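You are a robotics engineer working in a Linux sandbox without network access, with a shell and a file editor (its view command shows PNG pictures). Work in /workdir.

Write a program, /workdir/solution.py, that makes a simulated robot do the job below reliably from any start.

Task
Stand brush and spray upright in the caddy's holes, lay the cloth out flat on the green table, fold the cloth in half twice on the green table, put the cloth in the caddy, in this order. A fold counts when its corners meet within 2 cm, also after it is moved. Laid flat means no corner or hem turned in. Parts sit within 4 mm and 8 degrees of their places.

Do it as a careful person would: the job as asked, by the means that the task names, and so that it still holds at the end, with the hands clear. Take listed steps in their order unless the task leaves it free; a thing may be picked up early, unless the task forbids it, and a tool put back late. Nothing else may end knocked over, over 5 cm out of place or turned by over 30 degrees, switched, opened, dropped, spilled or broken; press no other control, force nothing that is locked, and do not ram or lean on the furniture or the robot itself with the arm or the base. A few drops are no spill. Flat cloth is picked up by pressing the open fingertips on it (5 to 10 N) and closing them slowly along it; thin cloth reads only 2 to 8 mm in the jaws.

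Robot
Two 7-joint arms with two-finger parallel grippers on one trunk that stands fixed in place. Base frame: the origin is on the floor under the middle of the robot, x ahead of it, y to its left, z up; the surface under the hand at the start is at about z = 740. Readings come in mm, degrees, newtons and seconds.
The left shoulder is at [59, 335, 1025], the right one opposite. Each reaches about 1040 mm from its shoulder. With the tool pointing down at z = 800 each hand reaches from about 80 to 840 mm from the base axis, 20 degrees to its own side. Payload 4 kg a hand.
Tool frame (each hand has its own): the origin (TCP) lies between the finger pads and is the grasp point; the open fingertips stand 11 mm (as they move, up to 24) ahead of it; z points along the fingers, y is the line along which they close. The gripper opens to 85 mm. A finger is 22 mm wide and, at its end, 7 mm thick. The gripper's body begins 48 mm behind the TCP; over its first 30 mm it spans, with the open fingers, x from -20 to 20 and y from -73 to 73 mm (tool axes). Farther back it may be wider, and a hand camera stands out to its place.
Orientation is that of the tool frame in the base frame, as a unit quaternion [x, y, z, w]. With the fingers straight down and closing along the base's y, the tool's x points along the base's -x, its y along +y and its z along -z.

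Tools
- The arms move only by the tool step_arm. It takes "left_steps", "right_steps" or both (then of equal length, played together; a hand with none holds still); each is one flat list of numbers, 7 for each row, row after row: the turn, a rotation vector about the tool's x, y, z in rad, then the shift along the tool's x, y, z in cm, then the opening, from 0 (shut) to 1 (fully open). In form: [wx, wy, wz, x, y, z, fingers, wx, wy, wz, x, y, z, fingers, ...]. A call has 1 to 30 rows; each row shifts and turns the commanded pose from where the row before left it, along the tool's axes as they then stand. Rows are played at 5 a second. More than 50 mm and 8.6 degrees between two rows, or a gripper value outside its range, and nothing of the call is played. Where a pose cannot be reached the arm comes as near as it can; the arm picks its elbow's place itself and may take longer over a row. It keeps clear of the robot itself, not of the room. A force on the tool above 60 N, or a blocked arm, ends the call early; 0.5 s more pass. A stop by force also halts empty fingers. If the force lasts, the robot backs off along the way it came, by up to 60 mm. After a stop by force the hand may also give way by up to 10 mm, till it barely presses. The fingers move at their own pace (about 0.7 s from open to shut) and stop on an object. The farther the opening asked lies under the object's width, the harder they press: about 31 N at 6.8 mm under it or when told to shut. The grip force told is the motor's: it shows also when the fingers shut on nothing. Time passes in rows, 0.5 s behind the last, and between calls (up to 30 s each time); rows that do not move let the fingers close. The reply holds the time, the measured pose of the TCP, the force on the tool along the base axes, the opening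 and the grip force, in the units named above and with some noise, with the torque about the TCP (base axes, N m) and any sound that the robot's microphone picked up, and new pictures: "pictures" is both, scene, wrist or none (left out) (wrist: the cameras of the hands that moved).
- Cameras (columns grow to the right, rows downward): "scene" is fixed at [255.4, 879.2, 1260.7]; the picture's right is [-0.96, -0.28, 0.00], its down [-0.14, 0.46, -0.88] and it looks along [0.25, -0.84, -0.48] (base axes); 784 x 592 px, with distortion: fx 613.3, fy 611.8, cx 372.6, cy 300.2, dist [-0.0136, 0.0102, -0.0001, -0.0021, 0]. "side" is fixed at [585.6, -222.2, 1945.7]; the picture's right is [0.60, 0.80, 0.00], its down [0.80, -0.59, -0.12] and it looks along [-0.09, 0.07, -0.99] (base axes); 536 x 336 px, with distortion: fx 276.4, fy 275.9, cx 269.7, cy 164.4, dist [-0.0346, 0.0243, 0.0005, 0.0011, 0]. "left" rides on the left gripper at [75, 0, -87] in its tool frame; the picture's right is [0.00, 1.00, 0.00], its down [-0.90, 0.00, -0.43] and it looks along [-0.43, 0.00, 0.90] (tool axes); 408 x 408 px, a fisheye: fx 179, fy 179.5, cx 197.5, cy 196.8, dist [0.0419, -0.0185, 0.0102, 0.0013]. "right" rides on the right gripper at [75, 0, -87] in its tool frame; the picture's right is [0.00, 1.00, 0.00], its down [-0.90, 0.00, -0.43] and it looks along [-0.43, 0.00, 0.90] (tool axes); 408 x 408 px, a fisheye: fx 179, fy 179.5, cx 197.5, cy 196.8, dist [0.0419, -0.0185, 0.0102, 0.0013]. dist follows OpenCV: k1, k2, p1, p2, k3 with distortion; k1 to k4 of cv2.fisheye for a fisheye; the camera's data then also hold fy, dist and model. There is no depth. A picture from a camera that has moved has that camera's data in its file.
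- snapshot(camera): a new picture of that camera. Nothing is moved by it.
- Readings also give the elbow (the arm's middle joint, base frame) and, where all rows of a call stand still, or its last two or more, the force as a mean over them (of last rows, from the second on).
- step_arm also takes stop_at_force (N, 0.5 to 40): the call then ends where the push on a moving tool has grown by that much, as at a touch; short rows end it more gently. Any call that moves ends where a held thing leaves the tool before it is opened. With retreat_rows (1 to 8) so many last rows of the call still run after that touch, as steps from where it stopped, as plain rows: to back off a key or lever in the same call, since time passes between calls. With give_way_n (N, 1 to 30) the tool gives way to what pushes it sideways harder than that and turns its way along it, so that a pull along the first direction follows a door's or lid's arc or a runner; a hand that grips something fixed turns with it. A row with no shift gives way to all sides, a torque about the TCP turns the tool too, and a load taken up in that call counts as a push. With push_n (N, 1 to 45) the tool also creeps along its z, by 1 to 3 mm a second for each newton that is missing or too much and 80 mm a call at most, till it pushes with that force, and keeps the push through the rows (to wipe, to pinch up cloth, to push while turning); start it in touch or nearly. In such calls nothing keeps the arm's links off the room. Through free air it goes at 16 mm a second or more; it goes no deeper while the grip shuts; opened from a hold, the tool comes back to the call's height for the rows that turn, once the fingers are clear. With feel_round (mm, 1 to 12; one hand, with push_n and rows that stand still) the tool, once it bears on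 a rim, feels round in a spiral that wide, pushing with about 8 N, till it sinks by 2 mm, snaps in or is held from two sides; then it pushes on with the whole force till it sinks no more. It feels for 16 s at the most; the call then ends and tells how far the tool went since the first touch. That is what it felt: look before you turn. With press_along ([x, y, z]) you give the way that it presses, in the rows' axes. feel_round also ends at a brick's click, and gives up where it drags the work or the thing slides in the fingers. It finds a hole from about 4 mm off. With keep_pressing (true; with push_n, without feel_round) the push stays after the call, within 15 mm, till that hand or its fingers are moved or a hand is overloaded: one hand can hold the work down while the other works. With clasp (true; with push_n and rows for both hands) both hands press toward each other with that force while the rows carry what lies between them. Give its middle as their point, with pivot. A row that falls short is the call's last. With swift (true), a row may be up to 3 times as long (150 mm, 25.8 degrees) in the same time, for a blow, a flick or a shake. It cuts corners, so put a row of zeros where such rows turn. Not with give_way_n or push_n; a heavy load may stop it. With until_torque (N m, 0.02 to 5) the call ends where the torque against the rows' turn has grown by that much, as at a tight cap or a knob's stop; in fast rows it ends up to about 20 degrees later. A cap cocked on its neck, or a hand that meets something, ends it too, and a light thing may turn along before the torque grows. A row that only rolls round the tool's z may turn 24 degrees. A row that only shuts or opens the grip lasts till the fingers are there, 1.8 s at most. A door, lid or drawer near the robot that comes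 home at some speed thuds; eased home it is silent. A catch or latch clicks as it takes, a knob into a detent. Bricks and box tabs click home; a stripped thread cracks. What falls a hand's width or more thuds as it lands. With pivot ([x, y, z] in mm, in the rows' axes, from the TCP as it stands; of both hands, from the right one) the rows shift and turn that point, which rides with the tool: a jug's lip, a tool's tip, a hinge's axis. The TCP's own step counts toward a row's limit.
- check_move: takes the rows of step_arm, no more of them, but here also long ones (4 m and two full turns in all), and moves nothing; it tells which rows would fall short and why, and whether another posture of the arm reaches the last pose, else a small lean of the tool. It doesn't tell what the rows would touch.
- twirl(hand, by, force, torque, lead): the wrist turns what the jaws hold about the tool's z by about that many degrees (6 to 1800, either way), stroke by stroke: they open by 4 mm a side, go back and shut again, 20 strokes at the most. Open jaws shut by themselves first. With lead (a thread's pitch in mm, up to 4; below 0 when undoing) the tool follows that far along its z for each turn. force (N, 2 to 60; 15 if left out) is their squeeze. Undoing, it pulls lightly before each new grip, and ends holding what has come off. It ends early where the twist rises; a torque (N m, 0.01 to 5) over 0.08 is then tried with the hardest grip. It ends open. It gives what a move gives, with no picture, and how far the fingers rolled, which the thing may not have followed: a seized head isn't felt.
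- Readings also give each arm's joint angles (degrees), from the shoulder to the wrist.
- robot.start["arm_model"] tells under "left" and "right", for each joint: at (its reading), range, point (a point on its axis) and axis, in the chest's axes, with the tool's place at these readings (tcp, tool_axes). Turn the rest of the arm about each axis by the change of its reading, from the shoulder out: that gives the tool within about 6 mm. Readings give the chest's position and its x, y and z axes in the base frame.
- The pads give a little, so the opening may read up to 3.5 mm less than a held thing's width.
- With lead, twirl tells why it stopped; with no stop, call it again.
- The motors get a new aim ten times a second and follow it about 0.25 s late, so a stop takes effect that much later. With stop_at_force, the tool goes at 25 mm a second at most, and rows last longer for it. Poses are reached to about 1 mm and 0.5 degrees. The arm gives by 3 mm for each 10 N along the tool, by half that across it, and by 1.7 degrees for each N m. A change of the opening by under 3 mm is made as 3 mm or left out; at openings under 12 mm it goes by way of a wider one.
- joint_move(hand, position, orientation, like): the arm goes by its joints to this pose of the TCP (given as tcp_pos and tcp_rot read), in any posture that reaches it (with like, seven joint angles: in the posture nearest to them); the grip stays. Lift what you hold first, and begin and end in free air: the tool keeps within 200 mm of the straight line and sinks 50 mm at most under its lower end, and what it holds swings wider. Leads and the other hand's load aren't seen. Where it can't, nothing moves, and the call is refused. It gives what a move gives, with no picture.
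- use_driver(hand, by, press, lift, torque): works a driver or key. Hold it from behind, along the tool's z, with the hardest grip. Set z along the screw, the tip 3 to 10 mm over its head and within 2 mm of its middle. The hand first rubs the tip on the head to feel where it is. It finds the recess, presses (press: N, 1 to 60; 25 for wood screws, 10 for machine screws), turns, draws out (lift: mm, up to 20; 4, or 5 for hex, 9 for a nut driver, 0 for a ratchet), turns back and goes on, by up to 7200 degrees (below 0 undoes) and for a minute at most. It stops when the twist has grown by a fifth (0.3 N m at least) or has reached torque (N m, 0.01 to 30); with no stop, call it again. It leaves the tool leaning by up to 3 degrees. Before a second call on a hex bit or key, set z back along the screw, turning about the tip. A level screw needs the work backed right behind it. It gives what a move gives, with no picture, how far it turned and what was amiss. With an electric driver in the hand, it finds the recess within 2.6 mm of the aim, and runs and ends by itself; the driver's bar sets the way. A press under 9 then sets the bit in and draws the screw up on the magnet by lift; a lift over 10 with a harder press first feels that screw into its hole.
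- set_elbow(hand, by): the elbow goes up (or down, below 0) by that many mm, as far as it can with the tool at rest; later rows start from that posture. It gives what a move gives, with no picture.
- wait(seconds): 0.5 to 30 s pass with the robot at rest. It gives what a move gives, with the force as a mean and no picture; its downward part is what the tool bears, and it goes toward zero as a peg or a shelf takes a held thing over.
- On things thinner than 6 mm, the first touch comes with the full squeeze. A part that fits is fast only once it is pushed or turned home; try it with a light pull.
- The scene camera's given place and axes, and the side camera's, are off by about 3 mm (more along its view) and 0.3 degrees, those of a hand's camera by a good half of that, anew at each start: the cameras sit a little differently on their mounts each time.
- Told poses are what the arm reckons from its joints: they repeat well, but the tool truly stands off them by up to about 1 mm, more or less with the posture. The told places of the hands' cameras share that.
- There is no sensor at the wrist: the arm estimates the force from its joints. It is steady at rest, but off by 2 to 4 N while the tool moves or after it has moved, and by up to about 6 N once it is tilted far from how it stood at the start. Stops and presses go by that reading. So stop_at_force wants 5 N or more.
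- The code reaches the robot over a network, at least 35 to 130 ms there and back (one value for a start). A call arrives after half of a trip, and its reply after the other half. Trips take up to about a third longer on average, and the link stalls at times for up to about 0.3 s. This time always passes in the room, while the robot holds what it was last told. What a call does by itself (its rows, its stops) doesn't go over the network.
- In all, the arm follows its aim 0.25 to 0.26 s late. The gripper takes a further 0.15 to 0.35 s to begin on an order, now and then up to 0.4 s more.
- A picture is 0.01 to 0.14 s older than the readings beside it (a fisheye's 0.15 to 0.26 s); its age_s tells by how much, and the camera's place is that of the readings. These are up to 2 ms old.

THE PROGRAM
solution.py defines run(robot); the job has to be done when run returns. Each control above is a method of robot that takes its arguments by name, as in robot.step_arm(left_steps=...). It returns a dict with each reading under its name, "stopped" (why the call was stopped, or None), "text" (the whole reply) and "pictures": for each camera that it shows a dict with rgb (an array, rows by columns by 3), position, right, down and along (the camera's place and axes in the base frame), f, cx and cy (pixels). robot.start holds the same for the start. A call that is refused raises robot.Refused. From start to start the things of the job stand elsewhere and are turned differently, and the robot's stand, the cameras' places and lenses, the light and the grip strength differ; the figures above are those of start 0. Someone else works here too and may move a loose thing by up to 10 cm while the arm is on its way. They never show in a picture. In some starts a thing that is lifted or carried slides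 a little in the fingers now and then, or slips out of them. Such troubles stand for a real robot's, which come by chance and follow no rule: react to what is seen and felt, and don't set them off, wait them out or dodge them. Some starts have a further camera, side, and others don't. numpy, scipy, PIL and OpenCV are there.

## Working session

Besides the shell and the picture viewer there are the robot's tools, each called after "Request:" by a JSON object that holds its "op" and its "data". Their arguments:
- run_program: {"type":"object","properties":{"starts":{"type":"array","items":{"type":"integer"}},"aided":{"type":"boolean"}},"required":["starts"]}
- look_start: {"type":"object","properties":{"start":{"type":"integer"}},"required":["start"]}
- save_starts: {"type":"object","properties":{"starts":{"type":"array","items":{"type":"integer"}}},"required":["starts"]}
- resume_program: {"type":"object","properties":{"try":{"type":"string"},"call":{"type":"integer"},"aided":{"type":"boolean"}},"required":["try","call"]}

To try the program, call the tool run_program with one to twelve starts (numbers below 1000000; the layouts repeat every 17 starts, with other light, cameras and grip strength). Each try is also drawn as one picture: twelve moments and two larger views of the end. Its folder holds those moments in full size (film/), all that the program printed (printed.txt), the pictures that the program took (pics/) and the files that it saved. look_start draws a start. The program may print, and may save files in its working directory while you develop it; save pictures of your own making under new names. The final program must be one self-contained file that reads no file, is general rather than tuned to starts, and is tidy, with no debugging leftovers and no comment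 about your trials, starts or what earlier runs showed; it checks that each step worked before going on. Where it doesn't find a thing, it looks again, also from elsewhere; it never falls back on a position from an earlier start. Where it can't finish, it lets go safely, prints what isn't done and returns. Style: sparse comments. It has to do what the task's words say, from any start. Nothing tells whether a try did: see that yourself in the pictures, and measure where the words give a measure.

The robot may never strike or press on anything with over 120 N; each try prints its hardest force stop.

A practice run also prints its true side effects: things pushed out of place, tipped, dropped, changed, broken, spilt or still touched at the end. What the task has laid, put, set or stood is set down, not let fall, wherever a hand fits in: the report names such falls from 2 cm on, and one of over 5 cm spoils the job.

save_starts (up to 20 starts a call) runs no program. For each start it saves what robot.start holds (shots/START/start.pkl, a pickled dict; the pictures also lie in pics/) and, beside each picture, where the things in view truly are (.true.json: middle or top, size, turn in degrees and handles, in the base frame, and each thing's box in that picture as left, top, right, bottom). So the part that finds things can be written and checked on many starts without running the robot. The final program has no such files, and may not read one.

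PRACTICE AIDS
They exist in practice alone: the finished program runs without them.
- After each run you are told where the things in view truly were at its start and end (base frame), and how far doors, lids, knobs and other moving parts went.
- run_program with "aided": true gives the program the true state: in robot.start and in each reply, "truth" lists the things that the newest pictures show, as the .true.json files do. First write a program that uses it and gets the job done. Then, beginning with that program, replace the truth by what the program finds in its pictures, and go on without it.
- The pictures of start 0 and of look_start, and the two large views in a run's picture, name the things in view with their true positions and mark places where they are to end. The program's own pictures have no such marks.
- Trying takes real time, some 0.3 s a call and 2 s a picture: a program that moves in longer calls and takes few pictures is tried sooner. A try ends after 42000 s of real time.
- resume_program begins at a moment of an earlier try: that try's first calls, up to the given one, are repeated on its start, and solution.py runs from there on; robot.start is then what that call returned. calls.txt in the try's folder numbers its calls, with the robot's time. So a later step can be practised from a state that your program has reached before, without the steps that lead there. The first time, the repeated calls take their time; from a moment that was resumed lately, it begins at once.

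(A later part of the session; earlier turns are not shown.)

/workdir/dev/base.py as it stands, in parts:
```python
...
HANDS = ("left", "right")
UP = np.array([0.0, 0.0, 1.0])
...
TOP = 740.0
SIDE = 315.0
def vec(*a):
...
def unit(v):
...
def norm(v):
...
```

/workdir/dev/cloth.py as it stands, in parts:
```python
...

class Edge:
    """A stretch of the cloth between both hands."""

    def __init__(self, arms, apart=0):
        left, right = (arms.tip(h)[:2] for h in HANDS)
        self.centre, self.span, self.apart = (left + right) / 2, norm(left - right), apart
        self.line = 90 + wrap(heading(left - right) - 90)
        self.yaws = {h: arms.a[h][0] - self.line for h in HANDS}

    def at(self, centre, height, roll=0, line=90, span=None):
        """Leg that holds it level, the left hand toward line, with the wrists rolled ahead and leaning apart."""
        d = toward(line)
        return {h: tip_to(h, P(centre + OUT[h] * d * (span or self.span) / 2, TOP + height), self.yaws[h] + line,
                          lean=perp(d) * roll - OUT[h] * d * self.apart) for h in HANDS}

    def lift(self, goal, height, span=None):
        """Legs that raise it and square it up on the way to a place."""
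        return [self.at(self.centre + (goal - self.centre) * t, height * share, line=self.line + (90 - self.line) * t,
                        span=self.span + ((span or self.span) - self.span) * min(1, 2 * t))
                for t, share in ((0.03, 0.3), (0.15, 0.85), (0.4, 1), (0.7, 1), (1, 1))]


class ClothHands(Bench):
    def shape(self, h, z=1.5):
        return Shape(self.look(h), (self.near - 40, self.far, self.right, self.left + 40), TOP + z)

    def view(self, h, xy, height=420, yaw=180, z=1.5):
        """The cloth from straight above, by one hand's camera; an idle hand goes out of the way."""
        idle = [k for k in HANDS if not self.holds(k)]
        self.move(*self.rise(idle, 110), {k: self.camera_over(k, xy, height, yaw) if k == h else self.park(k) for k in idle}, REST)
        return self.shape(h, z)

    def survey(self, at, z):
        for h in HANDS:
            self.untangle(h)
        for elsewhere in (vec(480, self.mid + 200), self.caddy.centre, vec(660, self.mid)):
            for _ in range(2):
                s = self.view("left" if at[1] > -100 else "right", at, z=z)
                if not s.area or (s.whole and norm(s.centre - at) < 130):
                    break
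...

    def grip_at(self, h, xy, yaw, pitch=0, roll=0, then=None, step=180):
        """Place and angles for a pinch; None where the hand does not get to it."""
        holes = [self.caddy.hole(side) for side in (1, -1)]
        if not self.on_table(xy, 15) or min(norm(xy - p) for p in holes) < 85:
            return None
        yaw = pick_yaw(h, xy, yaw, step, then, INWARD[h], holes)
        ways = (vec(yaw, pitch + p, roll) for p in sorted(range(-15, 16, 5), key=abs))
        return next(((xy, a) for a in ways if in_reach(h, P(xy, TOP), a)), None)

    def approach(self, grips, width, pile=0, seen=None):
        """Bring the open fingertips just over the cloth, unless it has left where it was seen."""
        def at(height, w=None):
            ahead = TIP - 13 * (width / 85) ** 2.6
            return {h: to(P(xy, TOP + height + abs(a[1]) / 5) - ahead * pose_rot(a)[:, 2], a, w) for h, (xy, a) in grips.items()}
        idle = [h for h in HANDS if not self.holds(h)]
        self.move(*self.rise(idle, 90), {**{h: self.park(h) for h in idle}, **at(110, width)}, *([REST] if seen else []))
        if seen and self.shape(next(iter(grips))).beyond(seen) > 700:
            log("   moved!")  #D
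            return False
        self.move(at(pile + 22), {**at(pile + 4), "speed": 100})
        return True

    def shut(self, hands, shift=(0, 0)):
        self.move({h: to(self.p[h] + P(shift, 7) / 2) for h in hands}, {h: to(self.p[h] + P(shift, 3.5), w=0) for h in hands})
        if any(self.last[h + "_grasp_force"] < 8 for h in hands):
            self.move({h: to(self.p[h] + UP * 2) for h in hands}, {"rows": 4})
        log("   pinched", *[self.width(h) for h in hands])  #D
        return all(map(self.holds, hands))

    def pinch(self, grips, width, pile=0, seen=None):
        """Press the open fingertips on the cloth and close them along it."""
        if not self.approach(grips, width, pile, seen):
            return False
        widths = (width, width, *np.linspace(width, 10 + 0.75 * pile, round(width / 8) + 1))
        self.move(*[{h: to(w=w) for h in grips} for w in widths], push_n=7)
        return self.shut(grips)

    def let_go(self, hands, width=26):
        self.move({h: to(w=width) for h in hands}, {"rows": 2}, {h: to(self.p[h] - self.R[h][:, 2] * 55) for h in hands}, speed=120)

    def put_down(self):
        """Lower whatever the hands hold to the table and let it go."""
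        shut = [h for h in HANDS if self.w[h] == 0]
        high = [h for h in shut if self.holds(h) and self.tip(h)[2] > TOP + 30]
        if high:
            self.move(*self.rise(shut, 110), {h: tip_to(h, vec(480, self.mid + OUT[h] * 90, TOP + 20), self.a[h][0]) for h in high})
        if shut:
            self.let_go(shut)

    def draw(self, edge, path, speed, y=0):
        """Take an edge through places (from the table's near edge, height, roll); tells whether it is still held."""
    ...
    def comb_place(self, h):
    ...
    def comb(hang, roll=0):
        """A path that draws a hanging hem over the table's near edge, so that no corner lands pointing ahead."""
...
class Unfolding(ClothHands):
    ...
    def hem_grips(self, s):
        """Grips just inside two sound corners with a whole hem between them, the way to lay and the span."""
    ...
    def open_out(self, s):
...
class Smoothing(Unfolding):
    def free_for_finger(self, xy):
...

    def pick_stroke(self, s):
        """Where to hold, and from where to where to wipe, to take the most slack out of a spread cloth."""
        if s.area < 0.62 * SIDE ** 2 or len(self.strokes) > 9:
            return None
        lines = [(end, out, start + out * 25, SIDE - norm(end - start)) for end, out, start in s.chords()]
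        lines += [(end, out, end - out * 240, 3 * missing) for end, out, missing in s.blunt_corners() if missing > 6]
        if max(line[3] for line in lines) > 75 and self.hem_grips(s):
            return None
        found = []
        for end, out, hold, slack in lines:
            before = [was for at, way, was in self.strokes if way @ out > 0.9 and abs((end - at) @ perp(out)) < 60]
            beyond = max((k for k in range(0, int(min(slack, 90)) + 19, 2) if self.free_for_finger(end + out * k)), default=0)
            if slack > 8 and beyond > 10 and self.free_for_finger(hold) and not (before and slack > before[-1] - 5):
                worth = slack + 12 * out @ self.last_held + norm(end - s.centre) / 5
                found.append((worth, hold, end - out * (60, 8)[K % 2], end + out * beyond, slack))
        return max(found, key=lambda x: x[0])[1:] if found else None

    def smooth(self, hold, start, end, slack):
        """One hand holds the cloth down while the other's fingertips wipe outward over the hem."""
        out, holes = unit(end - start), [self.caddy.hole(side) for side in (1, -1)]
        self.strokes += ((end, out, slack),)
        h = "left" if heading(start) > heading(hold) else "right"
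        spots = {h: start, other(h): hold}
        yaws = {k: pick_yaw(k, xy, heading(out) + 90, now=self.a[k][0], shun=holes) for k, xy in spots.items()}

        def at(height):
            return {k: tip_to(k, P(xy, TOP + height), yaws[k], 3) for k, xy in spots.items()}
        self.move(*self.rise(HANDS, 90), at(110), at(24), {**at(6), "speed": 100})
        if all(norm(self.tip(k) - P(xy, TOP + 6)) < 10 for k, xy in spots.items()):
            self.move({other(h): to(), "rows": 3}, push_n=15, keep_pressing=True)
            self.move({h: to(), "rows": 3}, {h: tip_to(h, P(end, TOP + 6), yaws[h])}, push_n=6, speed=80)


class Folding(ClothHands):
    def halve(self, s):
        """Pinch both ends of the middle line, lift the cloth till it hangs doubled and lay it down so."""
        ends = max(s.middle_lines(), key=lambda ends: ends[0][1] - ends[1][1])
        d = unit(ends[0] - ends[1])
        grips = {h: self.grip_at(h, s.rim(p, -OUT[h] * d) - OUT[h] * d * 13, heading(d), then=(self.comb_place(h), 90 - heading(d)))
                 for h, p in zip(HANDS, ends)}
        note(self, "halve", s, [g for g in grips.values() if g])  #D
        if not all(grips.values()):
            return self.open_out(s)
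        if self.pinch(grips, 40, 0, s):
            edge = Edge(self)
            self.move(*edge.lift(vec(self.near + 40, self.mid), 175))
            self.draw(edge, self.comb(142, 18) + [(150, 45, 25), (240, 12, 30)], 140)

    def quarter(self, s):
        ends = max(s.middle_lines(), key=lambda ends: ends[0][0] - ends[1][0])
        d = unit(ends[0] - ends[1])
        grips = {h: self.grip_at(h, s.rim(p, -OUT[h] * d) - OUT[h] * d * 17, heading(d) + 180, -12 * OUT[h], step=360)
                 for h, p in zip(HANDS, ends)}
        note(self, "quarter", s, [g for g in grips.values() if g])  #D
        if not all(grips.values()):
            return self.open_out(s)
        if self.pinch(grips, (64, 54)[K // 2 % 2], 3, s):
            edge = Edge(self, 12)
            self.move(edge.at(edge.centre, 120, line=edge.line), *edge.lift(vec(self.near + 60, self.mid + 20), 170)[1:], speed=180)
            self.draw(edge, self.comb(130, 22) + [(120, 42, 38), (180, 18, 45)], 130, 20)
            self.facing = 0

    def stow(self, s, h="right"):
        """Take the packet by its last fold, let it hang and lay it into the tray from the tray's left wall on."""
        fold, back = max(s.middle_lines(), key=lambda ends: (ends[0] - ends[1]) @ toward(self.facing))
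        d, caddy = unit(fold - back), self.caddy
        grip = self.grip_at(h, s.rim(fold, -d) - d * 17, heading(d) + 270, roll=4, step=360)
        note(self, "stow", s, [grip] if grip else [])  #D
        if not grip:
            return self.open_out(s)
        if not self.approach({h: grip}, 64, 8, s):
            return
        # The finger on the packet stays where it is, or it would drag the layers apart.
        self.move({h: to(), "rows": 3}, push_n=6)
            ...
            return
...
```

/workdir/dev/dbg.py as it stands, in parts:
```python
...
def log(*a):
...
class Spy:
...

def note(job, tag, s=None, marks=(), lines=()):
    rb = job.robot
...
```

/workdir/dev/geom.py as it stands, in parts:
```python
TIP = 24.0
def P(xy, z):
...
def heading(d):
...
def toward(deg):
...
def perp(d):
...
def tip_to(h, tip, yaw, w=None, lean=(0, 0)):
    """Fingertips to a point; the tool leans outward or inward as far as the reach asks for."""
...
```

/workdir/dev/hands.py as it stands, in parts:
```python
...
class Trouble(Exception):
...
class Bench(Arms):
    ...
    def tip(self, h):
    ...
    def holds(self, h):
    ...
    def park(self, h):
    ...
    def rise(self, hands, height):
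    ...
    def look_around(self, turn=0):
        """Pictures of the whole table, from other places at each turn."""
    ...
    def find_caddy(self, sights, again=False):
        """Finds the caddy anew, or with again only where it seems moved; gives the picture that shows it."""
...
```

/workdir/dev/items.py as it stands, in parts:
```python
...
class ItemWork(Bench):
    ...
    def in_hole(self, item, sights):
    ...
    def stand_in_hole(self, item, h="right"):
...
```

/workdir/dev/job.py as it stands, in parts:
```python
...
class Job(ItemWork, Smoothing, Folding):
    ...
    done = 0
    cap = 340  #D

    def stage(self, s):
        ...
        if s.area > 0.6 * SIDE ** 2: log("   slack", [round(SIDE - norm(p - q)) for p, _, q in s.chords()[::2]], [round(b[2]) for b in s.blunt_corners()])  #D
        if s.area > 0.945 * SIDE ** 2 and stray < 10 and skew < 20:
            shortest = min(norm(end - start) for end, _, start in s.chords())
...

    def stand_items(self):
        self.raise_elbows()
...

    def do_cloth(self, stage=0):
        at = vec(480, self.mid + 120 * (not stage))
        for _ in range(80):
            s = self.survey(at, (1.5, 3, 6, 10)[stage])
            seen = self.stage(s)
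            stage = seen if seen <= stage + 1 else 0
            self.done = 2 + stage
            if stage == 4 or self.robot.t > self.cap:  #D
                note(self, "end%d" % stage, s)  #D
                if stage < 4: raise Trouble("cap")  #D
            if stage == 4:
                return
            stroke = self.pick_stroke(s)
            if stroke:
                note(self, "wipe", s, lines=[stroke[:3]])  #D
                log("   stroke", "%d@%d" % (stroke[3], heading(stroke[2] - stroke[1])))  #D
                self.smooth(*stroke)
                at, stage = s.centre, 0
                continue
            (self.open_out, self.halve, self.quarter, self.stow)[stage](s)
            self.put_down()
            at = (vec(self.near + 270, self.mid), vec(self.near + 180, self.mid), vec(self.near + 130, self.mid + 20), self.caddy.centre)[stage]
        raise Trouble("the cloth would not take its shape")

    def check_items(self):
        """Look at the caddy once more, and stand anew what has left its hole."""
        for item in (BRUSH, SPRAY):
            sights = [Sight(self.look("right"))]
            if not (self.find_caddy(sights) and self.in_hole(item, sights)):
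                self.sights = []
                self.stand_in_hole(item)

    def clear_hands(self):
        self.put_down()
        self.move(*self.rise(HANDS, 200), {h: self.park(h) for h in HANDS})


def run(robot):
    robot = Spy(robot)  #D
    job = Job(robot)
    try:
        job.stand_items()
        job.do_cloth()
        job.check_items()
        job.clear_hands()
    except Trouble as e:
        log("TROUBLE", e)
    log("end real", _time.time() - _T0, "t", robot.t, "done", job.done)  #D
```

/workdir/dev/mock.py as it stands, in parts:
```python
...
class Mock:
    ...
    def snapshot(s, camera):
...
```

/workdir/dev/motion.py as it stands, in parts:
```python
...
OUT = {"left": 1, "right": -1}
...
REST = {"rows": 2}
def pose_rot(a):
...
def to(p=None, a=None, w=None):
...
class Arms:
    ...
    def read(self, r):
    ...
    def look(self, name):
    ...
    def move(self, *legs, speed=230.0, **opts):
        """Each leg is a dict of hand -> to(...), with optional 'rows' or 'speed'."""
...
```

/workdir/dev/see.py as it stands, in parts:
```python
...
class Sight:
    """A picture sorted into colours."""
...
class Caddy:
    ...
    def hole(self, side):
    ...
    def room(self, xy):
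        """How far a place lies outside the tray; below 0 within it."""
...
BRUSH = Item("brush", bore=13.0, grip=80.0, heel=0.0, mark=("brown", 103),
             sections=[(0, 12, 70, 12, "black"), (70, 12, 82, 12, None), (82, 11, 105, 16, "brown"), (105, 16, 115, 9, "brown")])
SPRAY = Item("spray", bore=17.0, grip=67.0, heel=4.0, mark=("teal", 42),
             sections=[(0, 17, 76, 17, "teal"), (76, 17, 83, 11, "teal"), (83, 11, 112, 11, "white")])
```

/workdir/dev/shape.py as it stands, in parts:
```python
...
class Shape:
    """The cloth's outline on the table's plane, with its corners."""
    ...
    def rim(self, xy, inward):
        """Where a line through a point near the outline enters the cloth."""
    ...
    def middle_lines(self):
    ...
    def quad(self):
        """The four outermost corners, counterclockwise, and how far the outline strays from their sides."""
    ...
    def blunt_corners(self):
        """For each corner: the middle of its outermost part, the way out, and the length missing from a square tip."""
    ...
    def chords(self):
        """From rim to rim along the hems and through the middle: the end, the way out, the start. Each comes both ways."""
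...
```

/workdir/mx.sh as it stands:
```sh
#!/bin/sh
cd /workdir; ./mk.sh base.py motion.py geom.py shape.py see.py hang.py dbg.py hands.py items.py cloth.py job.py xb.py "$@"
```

View /tmp/a.png

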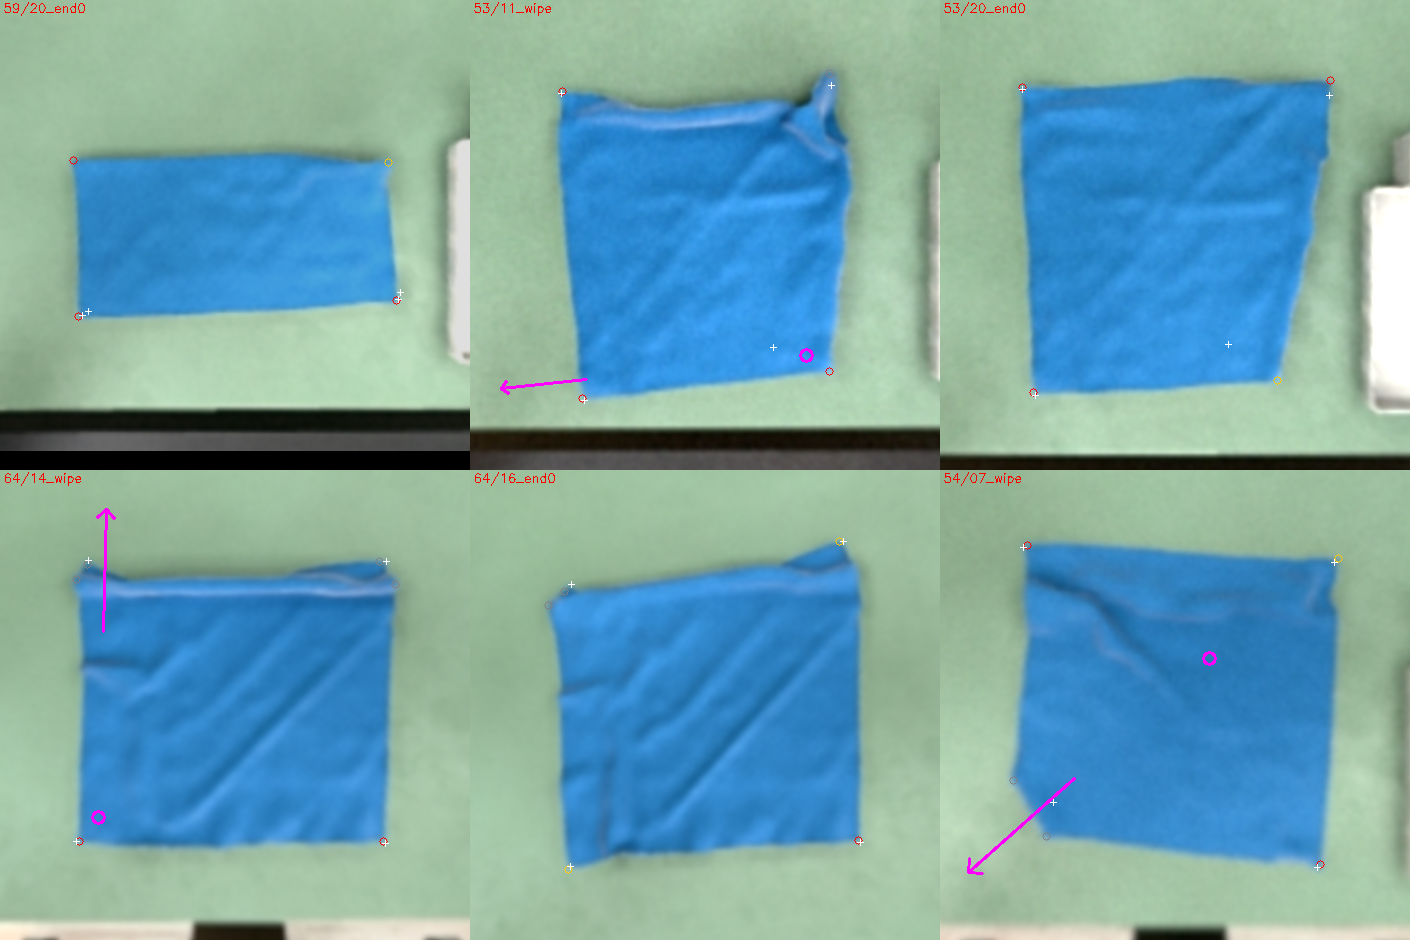

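```bash
cd /workdir/dev; python3 - <<'E'
def sub(f,a,b):
    s=open(f).read(); assert s.count(a)==1,(f,s.count(a),a); open(f,'w').write(s.replace(a,b))
def between(f,a,b,new):
    s=open(f).read(); i=s.index(a); j=s.index(b,i) if b else len(s); open(f,'w').write(s[:i]+new+s[j:])
f='cloth.py'
sub(f,'''class Edge:
''','''def jaws(xy, height, a, w):
    """Pose that puts the middle between the fingertips at a place; open fingers are shorter."""
    return to(P(xy, TOP + height + abs(a[1]) / 5) - (TIP - 13 * (w / 85) ** 2.6) * pose_rot(a)[:, 2], a, w)


def anchored(anchor, out, a, w, step=0):
    """Place and angles of jaws with one finger at anchor and the other farther out, lower by step."""
    roll = math.asin(step / (w + 7))
    return anchor + out * (w / 2 + 3.5) * math.cos(roll), vec(a[0], a[1], math.degrees(roll) * np.sign(toward(a[0] + 90) @ out))


class Edge:
''')
between(f,'class ClothHands(Bench):','    def view(','''class ClothHands(Bench):
    camera_error, doubted = None, False

    def shape(self, h, z=1.5):
        cam = self.look(h)
        if h == "left" and self.camera_error is not None:
            cam.p -= self.R[h] @ self.camera_error
        return Shape(cam, (self.near - 40, self.far, self.right, self.left + 40), TOP + z)

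''')
sub(f,'''    def grip_at(self, h, xy, yaw, pitch=0, roll=0, then=None, step=180):''','''    def true_camera(self, s):
        """The same view with the hand turned round tells how far the left camera's pictures are off."""
        turned = self.view("left", s.centre, yaw=0)
        error = (turned.centre - s.centre) / 2 if turned.whole else vec(0, 0)
        log("   camera", -error, "true", s.quad()[0].mean(0) - np.mean(self.robot.cloth["own_corners"], 0)[:2] if self.robot.cloth else "")  #D
        self.camera_error = self.R["left"].T @ P(error * (norm(error) < 8), 0)

    def grip_at(self, h, xy, yaw, pitch=0, then=None, step=180):''')
sub(f,'vec(yaw, pitch + p, roll)','vec(yaw, pitch + p, 0)')
between(f,'    def approach(','    def let_go(','''    def approach(self, grips, width, pile=0, seen=None):
        """Bring the open fingertips just over the cloth, unless it has left where it was seen."""
        def at(height):
            return {h: jaws(xy, height, a, width) for h, (xy, a) in grips.items()}
        idle, first = [h for h in HANDS if not self.holds(h)], next(iter(grips))
        self.move(*self.rise(idle, 70), {**{h: self.park(h) for h in idle}, **at(110 if seen else 80)}, REST if seen else at(pile + 22))
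        if seen:
            self.doubted = not self.doubted and self.shape(first).beyond(seen, grips[first][0]) > 700
            if self.doubted:
                log("   moved!")  #D
                return False
            self.move(at(pile + 22))
        self.move({**at(pile + 4), "speed": 100})
        return True

    def shut(self, hands, shift=(0, 0, 3.5)):
        half = vec(*shift) * (0.5, 0.5, 1)
        self.move({h: to(self.p[h] + half) for h in hands}, *([{h: to(w=5) for h in hands}] if K // 4 % 2 else []), {h: to(self.p[h] + shift, w=0) for h in hands})
        # The jaws squeeze from their first touch on, so a wad that gives way is held weakly.
        weak = [h for h in hands if self.holds(h) and self.last[h + "_grasp_force"] < 10]
        if weak:
            log("   weak", *["%.1f:%d" % (self.width(h), self.last[h + "_grasp_force"]) for h in weak])  #D
            self.move({h: to(w=self.width(h) + 4) for h in weak}, {h: to(w=0) for h in weak})
        log("   pinched", *["%.1f:%d" % (self.width(h), self.last[h + "_grasp_force"]) for h in hands])  #D
        return all(map(self.holds, hands))

    def pinch(self, grips, width, pile=0, seen=None):
        """Press the open fingertips on the cloth and close them along it."""
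        if not self.approach(grips, width, pile, seen):
            return False
        widths = (width, width, *np.linspace(width, 10 + 0.75 * pile, round(width / 8) + 1))
        self.move(*[{h: to(w=w) for h in grips} for w in widths], push_n=7)
        return self.shut(grips)

    def unpinch(self, hands, width):
        self.move(*[{h: to(w=w) for h in hands} for w in (0, 0, *np.linspace(12, width, 7))], push_n=5)

    def sweep(self, h, anchor, out, a, widths, push, step=0, seen=None):
        """Press on a packet and open or close the jaws along it, while the finger at anchor stays where it is."""
        spots = [anchored(anchor, out, a, w, step) for w in widths]
        if not self.approach({h: spots[0]}, widths[0], 10, seen):
            return False
        self.move({h: to(), "rows": 4}, push_n=push)
        poses = [jaws(xy, 0, a, w) for (xy, a), w in zip(spots, widths)]
        off = self.p[h] - poses[0]["p"]
        self.move(*[{h: to(t["p"] + off, t["a"], w)} for t, w in zip(poses, [*widths[1:], widths[-1]])], push_n=push)
        return True

''')
between(f,'    def pick_stroke(','    def smooth(','''    def pick_stroke(self, s):
        """Where to hold, and from where to where to wipe, to take the most slack out of a spread cloth."""
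        if s.area < 0.62 * SIDE ** 2 or len(self.strokes) > 7:
            return None
        lines = [(end, out, start + out * 25, SIDE - norm(end - start)) for end, out, start in s.chords()]
        ears = [(end, out, end - out * 240, 2.5 * missing) for end, out, missing in s.blunt_corners() if missing > 6]
        turned_in = max(line[3] for line in lines) > 75 or any(ear[3] > 30 for ear in ears)
        found = []
        for end, out, hold, slack in lines + [ear for ear in ears if self.relaid and ear[3] < 50]:
            before = [was for at, way, was in self.strokes if abs(way @ out) > 0.9 and abs((end - at) @ perp(out)) < 60]
            in_vain = before and slack > before[-1] - 6
            turned_in |= bool(in_vain and slack > 25)
            beyond = max((k for k in range(0, int(min(slack, 90)) + 1, 2) if self.free_for_finger(end + out * k)), default=0)
            if slack > 13 and beyond > slack / 2 and self.free_for_finger(hold) and not in_vain:
                worth = slack + 12 * out @ self.last_held + norm(end - s.centre) / 5
                found.append((worth, hold, end - out * 8, end + out * beyond, slack))
        if found and not (turned_in and self.hem_grips(s)):
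            return max(found, key=lambda x: x[0])[1:]

''')
sub(f,'yaws[k], 3) for k','yaws[k], 0) for k')
sub(f,'''push_n=6, speed=80)
''','''push_n=6, speed=80)
        self.move({h: to(self.p[h] + UP * 20)}, *self.rise(HANDS, 70), {k: to(w=40) for k in HANDS})
''')
between(f,'class Folding(ClothHands):',None,'''class Folding(ClothHands):
    facing, patted, misses = 0, False, 0

    def halve(self, s):
        """Pinch both ends of the middle line, lift the cloth till it hangs doubled and lay it down so."""
        ends = max(s.middle_lines(), key=lambda ends: ends[0][1] - ends[1][1])
        d = unit(ends[0] - ends[1])
        # The upper layer is left a little short, as the second fold fans it outward.
        grips = {h: self.grip_at(h, s.rim(p + 2 * perp(d), -OUT[h] * d) - OUT[h] * d * 13, heading(d), then=(self.comb_place(h), 90 - heading(d)))
                 for h, p in zip(HANDS, ends)}
        note(self, "halve", s, [g for g in grips.values() if g])  #D
        if not all(grips.values()):
            return self.open_out(s)
        if self.pinch(grips, 40, 0, s):
            edge = Edge(self)
            self.move(*edge.lift(vec(self.near + 40, self.mid), 175))
            self.draw(edge, self.comb(142, 18) + [(150, 45, 25), (240, 12, 30)], 140)

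    def quarter(self, s):
        ends = max(s.middle_lines(), key=lambda ends: ends[0][0] - ends[1][0])
        d = unit(ends[0] - ends[1])
        grips = {h: self.grip_at(h, s.rim(p, -OUT[h] * d) - OUT[h] * d * 17, heading(d) + 180, -12 * OUT[h], step=360)
                 for h, p in zip(HANDS, ends)}
        note(self, "quarter", s, [g for g in grips.values() if g])  #D
        if not all(grips.values()):
            return self.open_out(s)
        if not self.pinch(grips, 64, 3, s):
            return
        self.misses += 1
        if self.misses < 3 and not all(3.2 < self.width(h) < 6.5 for h in HANDS):
            return self.unpinch(HANDS, 64)
        edge = Edge(self, 12)
        self.move(edge.at(edge.centre, 120, line=edge.line), *edge.lift(vec(self.near + 60, self.mid + 20), 170)[1:], speed=180)
        peek(self, "q hung")  #D
        self.draw(edge, self.comb(130, 22) + [(120, 42, 38), (180, 18, 45)], 130, 20)
        self.facing, self.patted, self.misses = 0, False, 0

    def pat(self, s, h="right"):
        """Stroke the packet's layers out along both hems toward its open corner."""
        corners = s.quad()[0]
        k = np.argmax(corners @ toward(self.facing + 225))
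        note(self, "pat", s)  #D
        for start, beside, first in ((corners[k - 3], corners[k - 1], 16), (corners[k - 1], corners[k - 3], 35)):
            out, line = unit(corners[k] - start), start + unit(beside - corners[k]) * 24
            for anchor in (line + out * first, line + out * (norm(corners[k] - start) - 96)):
                grip = self.grip_at(h, anchor + out * 28, heading(out) + 90)
                if grip:
                    self.sweep(h, anchor, out, grip[1], np.linspace(12, 85, 11), (4, 7)[K // 2 % 2])
                    self.move({h: to(self.p[h] + UP * 25)}, speed=120)
                    peek(self, "stroked")  #D
        self.patted = True

    def stow(self, s, h="right"):
        """Take the packet by its last fold, let it hang and lay it into the tray from the tray's left wall on."""
        fold, back = max(s.middle_lines(), key=lambda ends: (ends[0] - ends[1]) @ toward(self.facing))
        d, caddy = unit(fold - back), self.caddy
        V = (K + self.stows) % 2  #D
        width = (64, 80)[V]
        anchor = s.rim(fold, -d) - d * (width - 11)
        grip = self.grip_at(h, anchor + d * 25, heading(d) + 270, step=360)
        note(self, "stow%d" % V, s, [grip] if grip else [])  #D
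        if not grip:
            return self.open_out(s)
        if not self.sweep(h, anchor, d, grip[1], np.linspace(width, 14, width // 5), 6, 5.5, s):
            return
        peek(self, "swept", h)  #D
        if not self.shut([h], P(-4 * d, (3.5, 0)[V])) or self.width(h) < 3.4:
            return
        peek(self, "shut", h)  #D

        def over(left, height, roll=0):
            return {h: tip_to(h, P(caddy.at(6, left), TOP + height), caddy.yaw + 180, lean=toward(caddy.yaw + 90) * roll)}
        self.move({h: to(self.p[h] + P(-15 * d, 70))}, {h: to(self.p[h] + P(-55 * d, 165))}, over(135, 175), speed=150)
        peek(self, "hung")  #D
        if self.holds(h):
            self.move(over(130, 152), over(92, 141), over(52, 123, 8), over(7, 88, 18), over(-28, 48, 28), over(-47, 20, 35), speed=130)
            self.facing, self.patted = caddy.yaw - 90, False
            self.stows += 1  #D
''')

f='job.py'
between(f,'        if s.area > 0.945','    def stand_items','''        if s.area > 0.925 * SIDE ** 2 and stray < 14 and skew < 30:
            shortest = min(norm(end - start) for end, _, start in s.chords())
            return int(shortest > SIDE - 18 - self.relaid and all(missing < 6 for *_, missing in s.blunt_corners()))
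        if sides[0] > 132 and sides[1] < 167 and SIDE - 18 < sides[2] and sides[3] < SIDE + 12 and stray < 14:
            return 2
        if sides[0] > 135 and sides[3] < 175 and stray < 20:
            return 4 if all(self.caddy.room(p) < 0 for p in corners) else 3
        return 0

''')
between(f,'    def do_cloth(','    def clear_hands','''    def do_cloth(self, stage=0):
        at = vec(480, self.mid + 120 * (not stage))
        for _ in range(90):
            s = self.survey(at, (1.5, 3, 6, 10)[min(stage, 3)])
            seen = self.stage(s)
            stage = seen if seen <= stage + 1 else 0
            self.done, at, stroke = 2 + stage, s.centre, self.pick_stroke(s)
            if self.robot.t > self.cap + 250 * (stage > 0) or (stage < 3 and self.stows):  #D
                note(self, "end%d" % stage, s)  #D
                raise Trouble("cap")  #D
            if stroke:
                note(self, "wipe", s, lines=[stroke[:3]])  #D
                log("   stroke", "%d@%d" % (stroke[3], heading(stroke[2] - stroke[1])))  #D
                self.smooth(*stroke)
                stage = 0
            elif stage == 1 and self.camera_error is None and at[1] > -100:
                self.true_camera(s)
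            elif stage > 2 and not self.patted:
                self.pat(s)
            elif stage == 4 and self.stows < 2:  #D
                self.stow(s)  #D
                self.put_down()  #D
            elif stage == 4:
                note(self, "end4", s)  #D
                return
            else:
                (self.open_out, self.halve, self.quarter, self.stow)[stage](s)
                self.put_down()
                at = (vec(self.near + 270, self.mid), vec(self.near + 180, self.mid), vec(self.near + 130, self.mid + 20), self.caddy.centre)[stage]
        raise Trouble("the cloth would not take its shape")

    def check_items(self):
        """Look at the caddy once more, and stand anew what has left its hole."""
        self.sights = [Sight(self.look("right"))]
        for item in (BRUSH, SPRAY):
            for turn in range(4):
                if self.find_caddy(self.sights) and self.in_hole(item, self.sights):
                    break
                self.look_around(turn)
            else:
                self.stand_in_hole(item)

''')
sub(f,'    cap = 340  #D','    cap, stows = 400, 0  #D')
between(f,'def run(robot):',None,'''def run(robot):
    robot = Spy(robot)  #D
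    job = Job(robot)
    try:
        job.stand_items()
        job.do_cloth()
        job.check_items()
    except (Trouble, robot.Refused) as trouble:
        log("TROUBLE", trouble)  #D
        print(f"Stopped, as {trouble}. Not done: {'; '.join(Job.STEPS[job.done:]) or 'the last check'}.")
    try:
        job.clear_hands()
    except robot.Refused as refusal:
        print(f"The hands are not clear: {refusal}")
    log("end real", _time.time() - _T0, "t", robot.t, "done", job.done)  #D
''')
sub('dbg.py','def note(job','''def peek(job, tag, cam="scene"):
    job.robot.snapshot(camera=cam)
    t = job.robot.cloth
    if t:
        log("   peek", tag, job.robot.n, [[round(x, 1) for x in c] for c in t["own_corners"]], "top", t["top_z"], "tip", job.tip("right"))


def note(job''')
E
cd ..; ./mk.sh base.py motion.py geom.py shape.py see.py hang.py dbg.py hands.py items.py cloth.py job.py; cat dev/mock.py | head -100
```

```text
ok
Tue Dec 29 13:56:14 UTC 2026
"""Kinematic stand-in for the robot, to catch coding errors and unreachable poses before a real try."""
import pickle, sys, os, math, numpy as np, cv2
from scipy.spatial.transform import Rotation as Rot
HANDS = ("left", "right")


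class Arm:
    def __init__(s, m):
        s.m = {k: np.array(v, float) for k, v in m.items()}
        s.q = s.m["at"].copy()

    def fk(s, q):
        R, t, pts, axs = np.eye(3), np.array([0, 0, 1024.7]), [], []
        for i in range(7):
            p, a = s.m["point"][i], s.m["axis"][i]
            pts.append(R @ p + t); axs.append(R @ a)
            Ri = Rot.from_rotvec(a / np.linalg.norm(a) * math.radians(q[i] - s.m["at"][i])).as_matrix()
            t = t + R @ (p - Ri @ p); R = R @ Ri
        return R @ s.m["tcp"] + t, R @ s.m["tool_axes"].T, np.array(pts), np.array(axs)

    def go(s, p, R):
        for it in range(40):
            P, Q, pts, axs = s.fk(s.q)
            e = np.r_[p - P, 300 * Rot.from_matrix(R @ Q.T).as_rotvec()]
            if np.abs(e).max() < 0.3: break
            J = np.r_[np.cross(axs, P - pts).T, 300 * axs.T]
            lo, hi = s.m["range"].T
            free = np.where(np.minimum(s.q - lo, hi - s.q) < 8, 0.1, 1.0)
            Jw = J * free
            dq = free * (Jw.T @ np.linalg.solve(Jw @ Jw.T + 30 * np.eye(6), e))
            s.q = np.clip(s.q + np.degrees(dq) / max(1, np.abs(np.degrees(dq)).max() / 6), lo, hi)
        s.pts = np.array([pts[1], pts[3], pts[5], P - 60 * Q[:, 2]])
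        return np.linalg.norm(e[:3]), np.degrees(np.linalg.norm(e[3:]) / 300)


def gap(a, b):
    t = np.linspace(0, 1, 15)[:, None]
    A = np.concatenate([a[i] + (a[i + 1] - a[i]) * t for i in range(3)]); B = np.concatenate([b[i] + (b[i + 1] - b[i]) * t for i in range(3)])
    return np.linalg.norm(A[:, None] - B, axis=2).min() - 92


class Mock:
    class Refused(Exception): pass

    def __init__(s, k, Cam, script):
        s.start = pickle.load(open(f"/workdir/shots/{k}/start.pkl", "rb"))
        s.Cam, s.script, s.t, s.n = Cam, script, 0, 0
        s.arm = {h: Arm(s.start["arm_model"][h]) for h in HANDS}
        s.p = {h: np.array(s.start[h + "_tcp_pos"], float) for h in HANDS}
        s.R = {h: Rot.from_quat(s.start[h + "_tcp_rot"]).as_matrix() for h in HANDS}
        s.w = {h: 85.0 for h in HANDS}
        for h in HANDS: s.arm[h].go(s.p[h], s.R[h])
        s.truth = None

    def reply(s, text=""):
        r = {"time": round(s.t, 1), "stopped": None, "text": text, "pictures": {}, "truth": s.truth}
        for h in HANDS:
            r.update({h + "_tcp_pos": s.p[h].round(1).tolist(), h + "_tcp_rot": Rot.from_matrix(s.R[h]).as_quat().tolist(), h + "_force": [0, 0, 0], h + "_torque": [0, 0, 0],
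                      h + "_width": round(max(s.w[h], s.script.held(s, h)), 1), h + "_grasp_force": 20, h + "_joint angles": s.arm[h].q.tolist()})
        return r

    def step_arm(s, left_steps=None, right_steps=None, **o):
        rows = {h: np.reshape(x, (-1, 7)) for h, x in zip(HANDS, (left_steps, right_steps)) if x is not None}
        n = {len(x) for x in rows.values()}
        assert len(n) == 1 and 1 <= max(n) <= 30
        text = []
        for i in range(max(n)):
            for h, x in rows.items():
                k = 3 if o.get("swift") else 1
                assert np.linalg.norm(x[i, 3:6]) <= 5 * k and np.linalg.norm(x[i, :3]) <= math.radians(8.6 * k) and 0 <= x[i, 6] <= 1, (h, i, x[i])
                s.p[h] = s.p[h] + s.R[h] @ x[i, 3:6] * 10
                s.R[h] = s.R[h] @ Rot.from_rotvec(x[i, :3]).as_matrix()
                s.w[h] = x[i, 6] * 85
                e = s.arm[h].go(s.p[h], s.R[h])
                if e[0] > 2 or e[1] > 1: text.append(f"MOCK {h} row {i} short {e[0]:.0f} mm {e[1]:.0f} deg")
            g = gap(s.arm["left"].pts, s.arm["right"].pts)
            if g < 25: text.append(f"MOCK row {i} arms gap {g:.0f}")
        s.t += max(n) * 0.2 + 0.6
        return s.reply("\n".join(text[:1] + text[1:][-1:]))

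    def wait(s, seconds):
        s.t += seconds
        return s.reply()

    def snapshot(s, camera):
        pic = dict(s.start["pictures"][camera])
        if camera in HANDS:
            R = s.R[camera]
            pic.update(position=s.p[camera] + R @ [75, 0, -87], right=R @ [0, 1, 0], down=R @ [-0.9, 0, -0.43], along=R @ [-0.43, 0, 0.9])
            cam = s.Cam(pic)
            im = np.full((408, 408, 3), (150, 185, 155), np.uint8)
            for poly, colour in s.script.polys(s, cam):
                poly = np.array(poly, float)
                pts = np.concatenate([a + (b - a) * np.linspace(0, 1, 30)[:, None] for a, b in zip(poly, np.roll(poly, -1, 0))])
                cv2.fillPoly(im, [np.round(cam.project(pts) * 16).astype(np.int32)], colour, cv2.LINE_AA, 4)
            pic["rgb"] = im
        r = s.reply(); r["pictures"] = {camera: pic}
        return r
```

```bash
cd /workdir && ls && ls dev && wc -l dev/*.py && cat mk.sh
```

```text
__pycache__
b2.py
b3.py
brief.py
crop.py
dev
mk.sh
mont.py
mx.sh
pics
runs
shots
show_truth.py
solution.py
start0
sx.sh
base.py
cloth.py
cloth_v1.py
dbg.py
e1.py
e2.py
e3.py
e4.py
exbase.py
exp_col.py
geom.py
hands.py
hang.py
items.py
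job.py
job0.py
mock.py
mock6.py
mock7.py
motion.py
offline.py
old
see.py
shape.py
t1.py
t2.py
t3.py
t4.py
t5.py
t6.py
x1.py
x2.py
x3.py
x4.py
x5.py
x6.py
x7.py
x8.py
xb.py
   101 dev/base.py
   445 dev/cloth.py
   315 dev/cloth_v1.py
    96 dev/dbg.py
    34 dev/e1.py
    25 dev/e2.py
    16 dev/e3.py
    35 dev/e4.py
    82 dev/exbase.py
    21 dev/exp_col.py
    67 dev/geom.py
    84 dev/hands.py
    39 dev/hang.py
   190 dev/items.py
   102 dev/job.py
    22 dev/job0.py
    98 dev/mock.py
    36 dev/mock6.py
    46 dev/mock7.py
   100 dev/motion.py
    25 dev/offline.py
   216 dev/see.py
   163 dev/shape.py
    31 dev/t1.py
    36 dev/t2.py
   110 dev/t3.py
    56 dev/t4.py
    40 dev/t5.py
   101 dev/t6.py
    25 dev/x1.py
    51 dev/x2.py
    53 dev/x3.py
    40 dev/x4.py
    50 dev/x5.py
    11 dev/x6.py
    34 dev/x7.py
    47 dev/x8.py
    95 dev/xb.py
  3138 total
#!/bin/sh
cd /workdir/dev; cat "$@" > ../solution.py; python3 -m py_compile ../solution.py && echo ok; date
```

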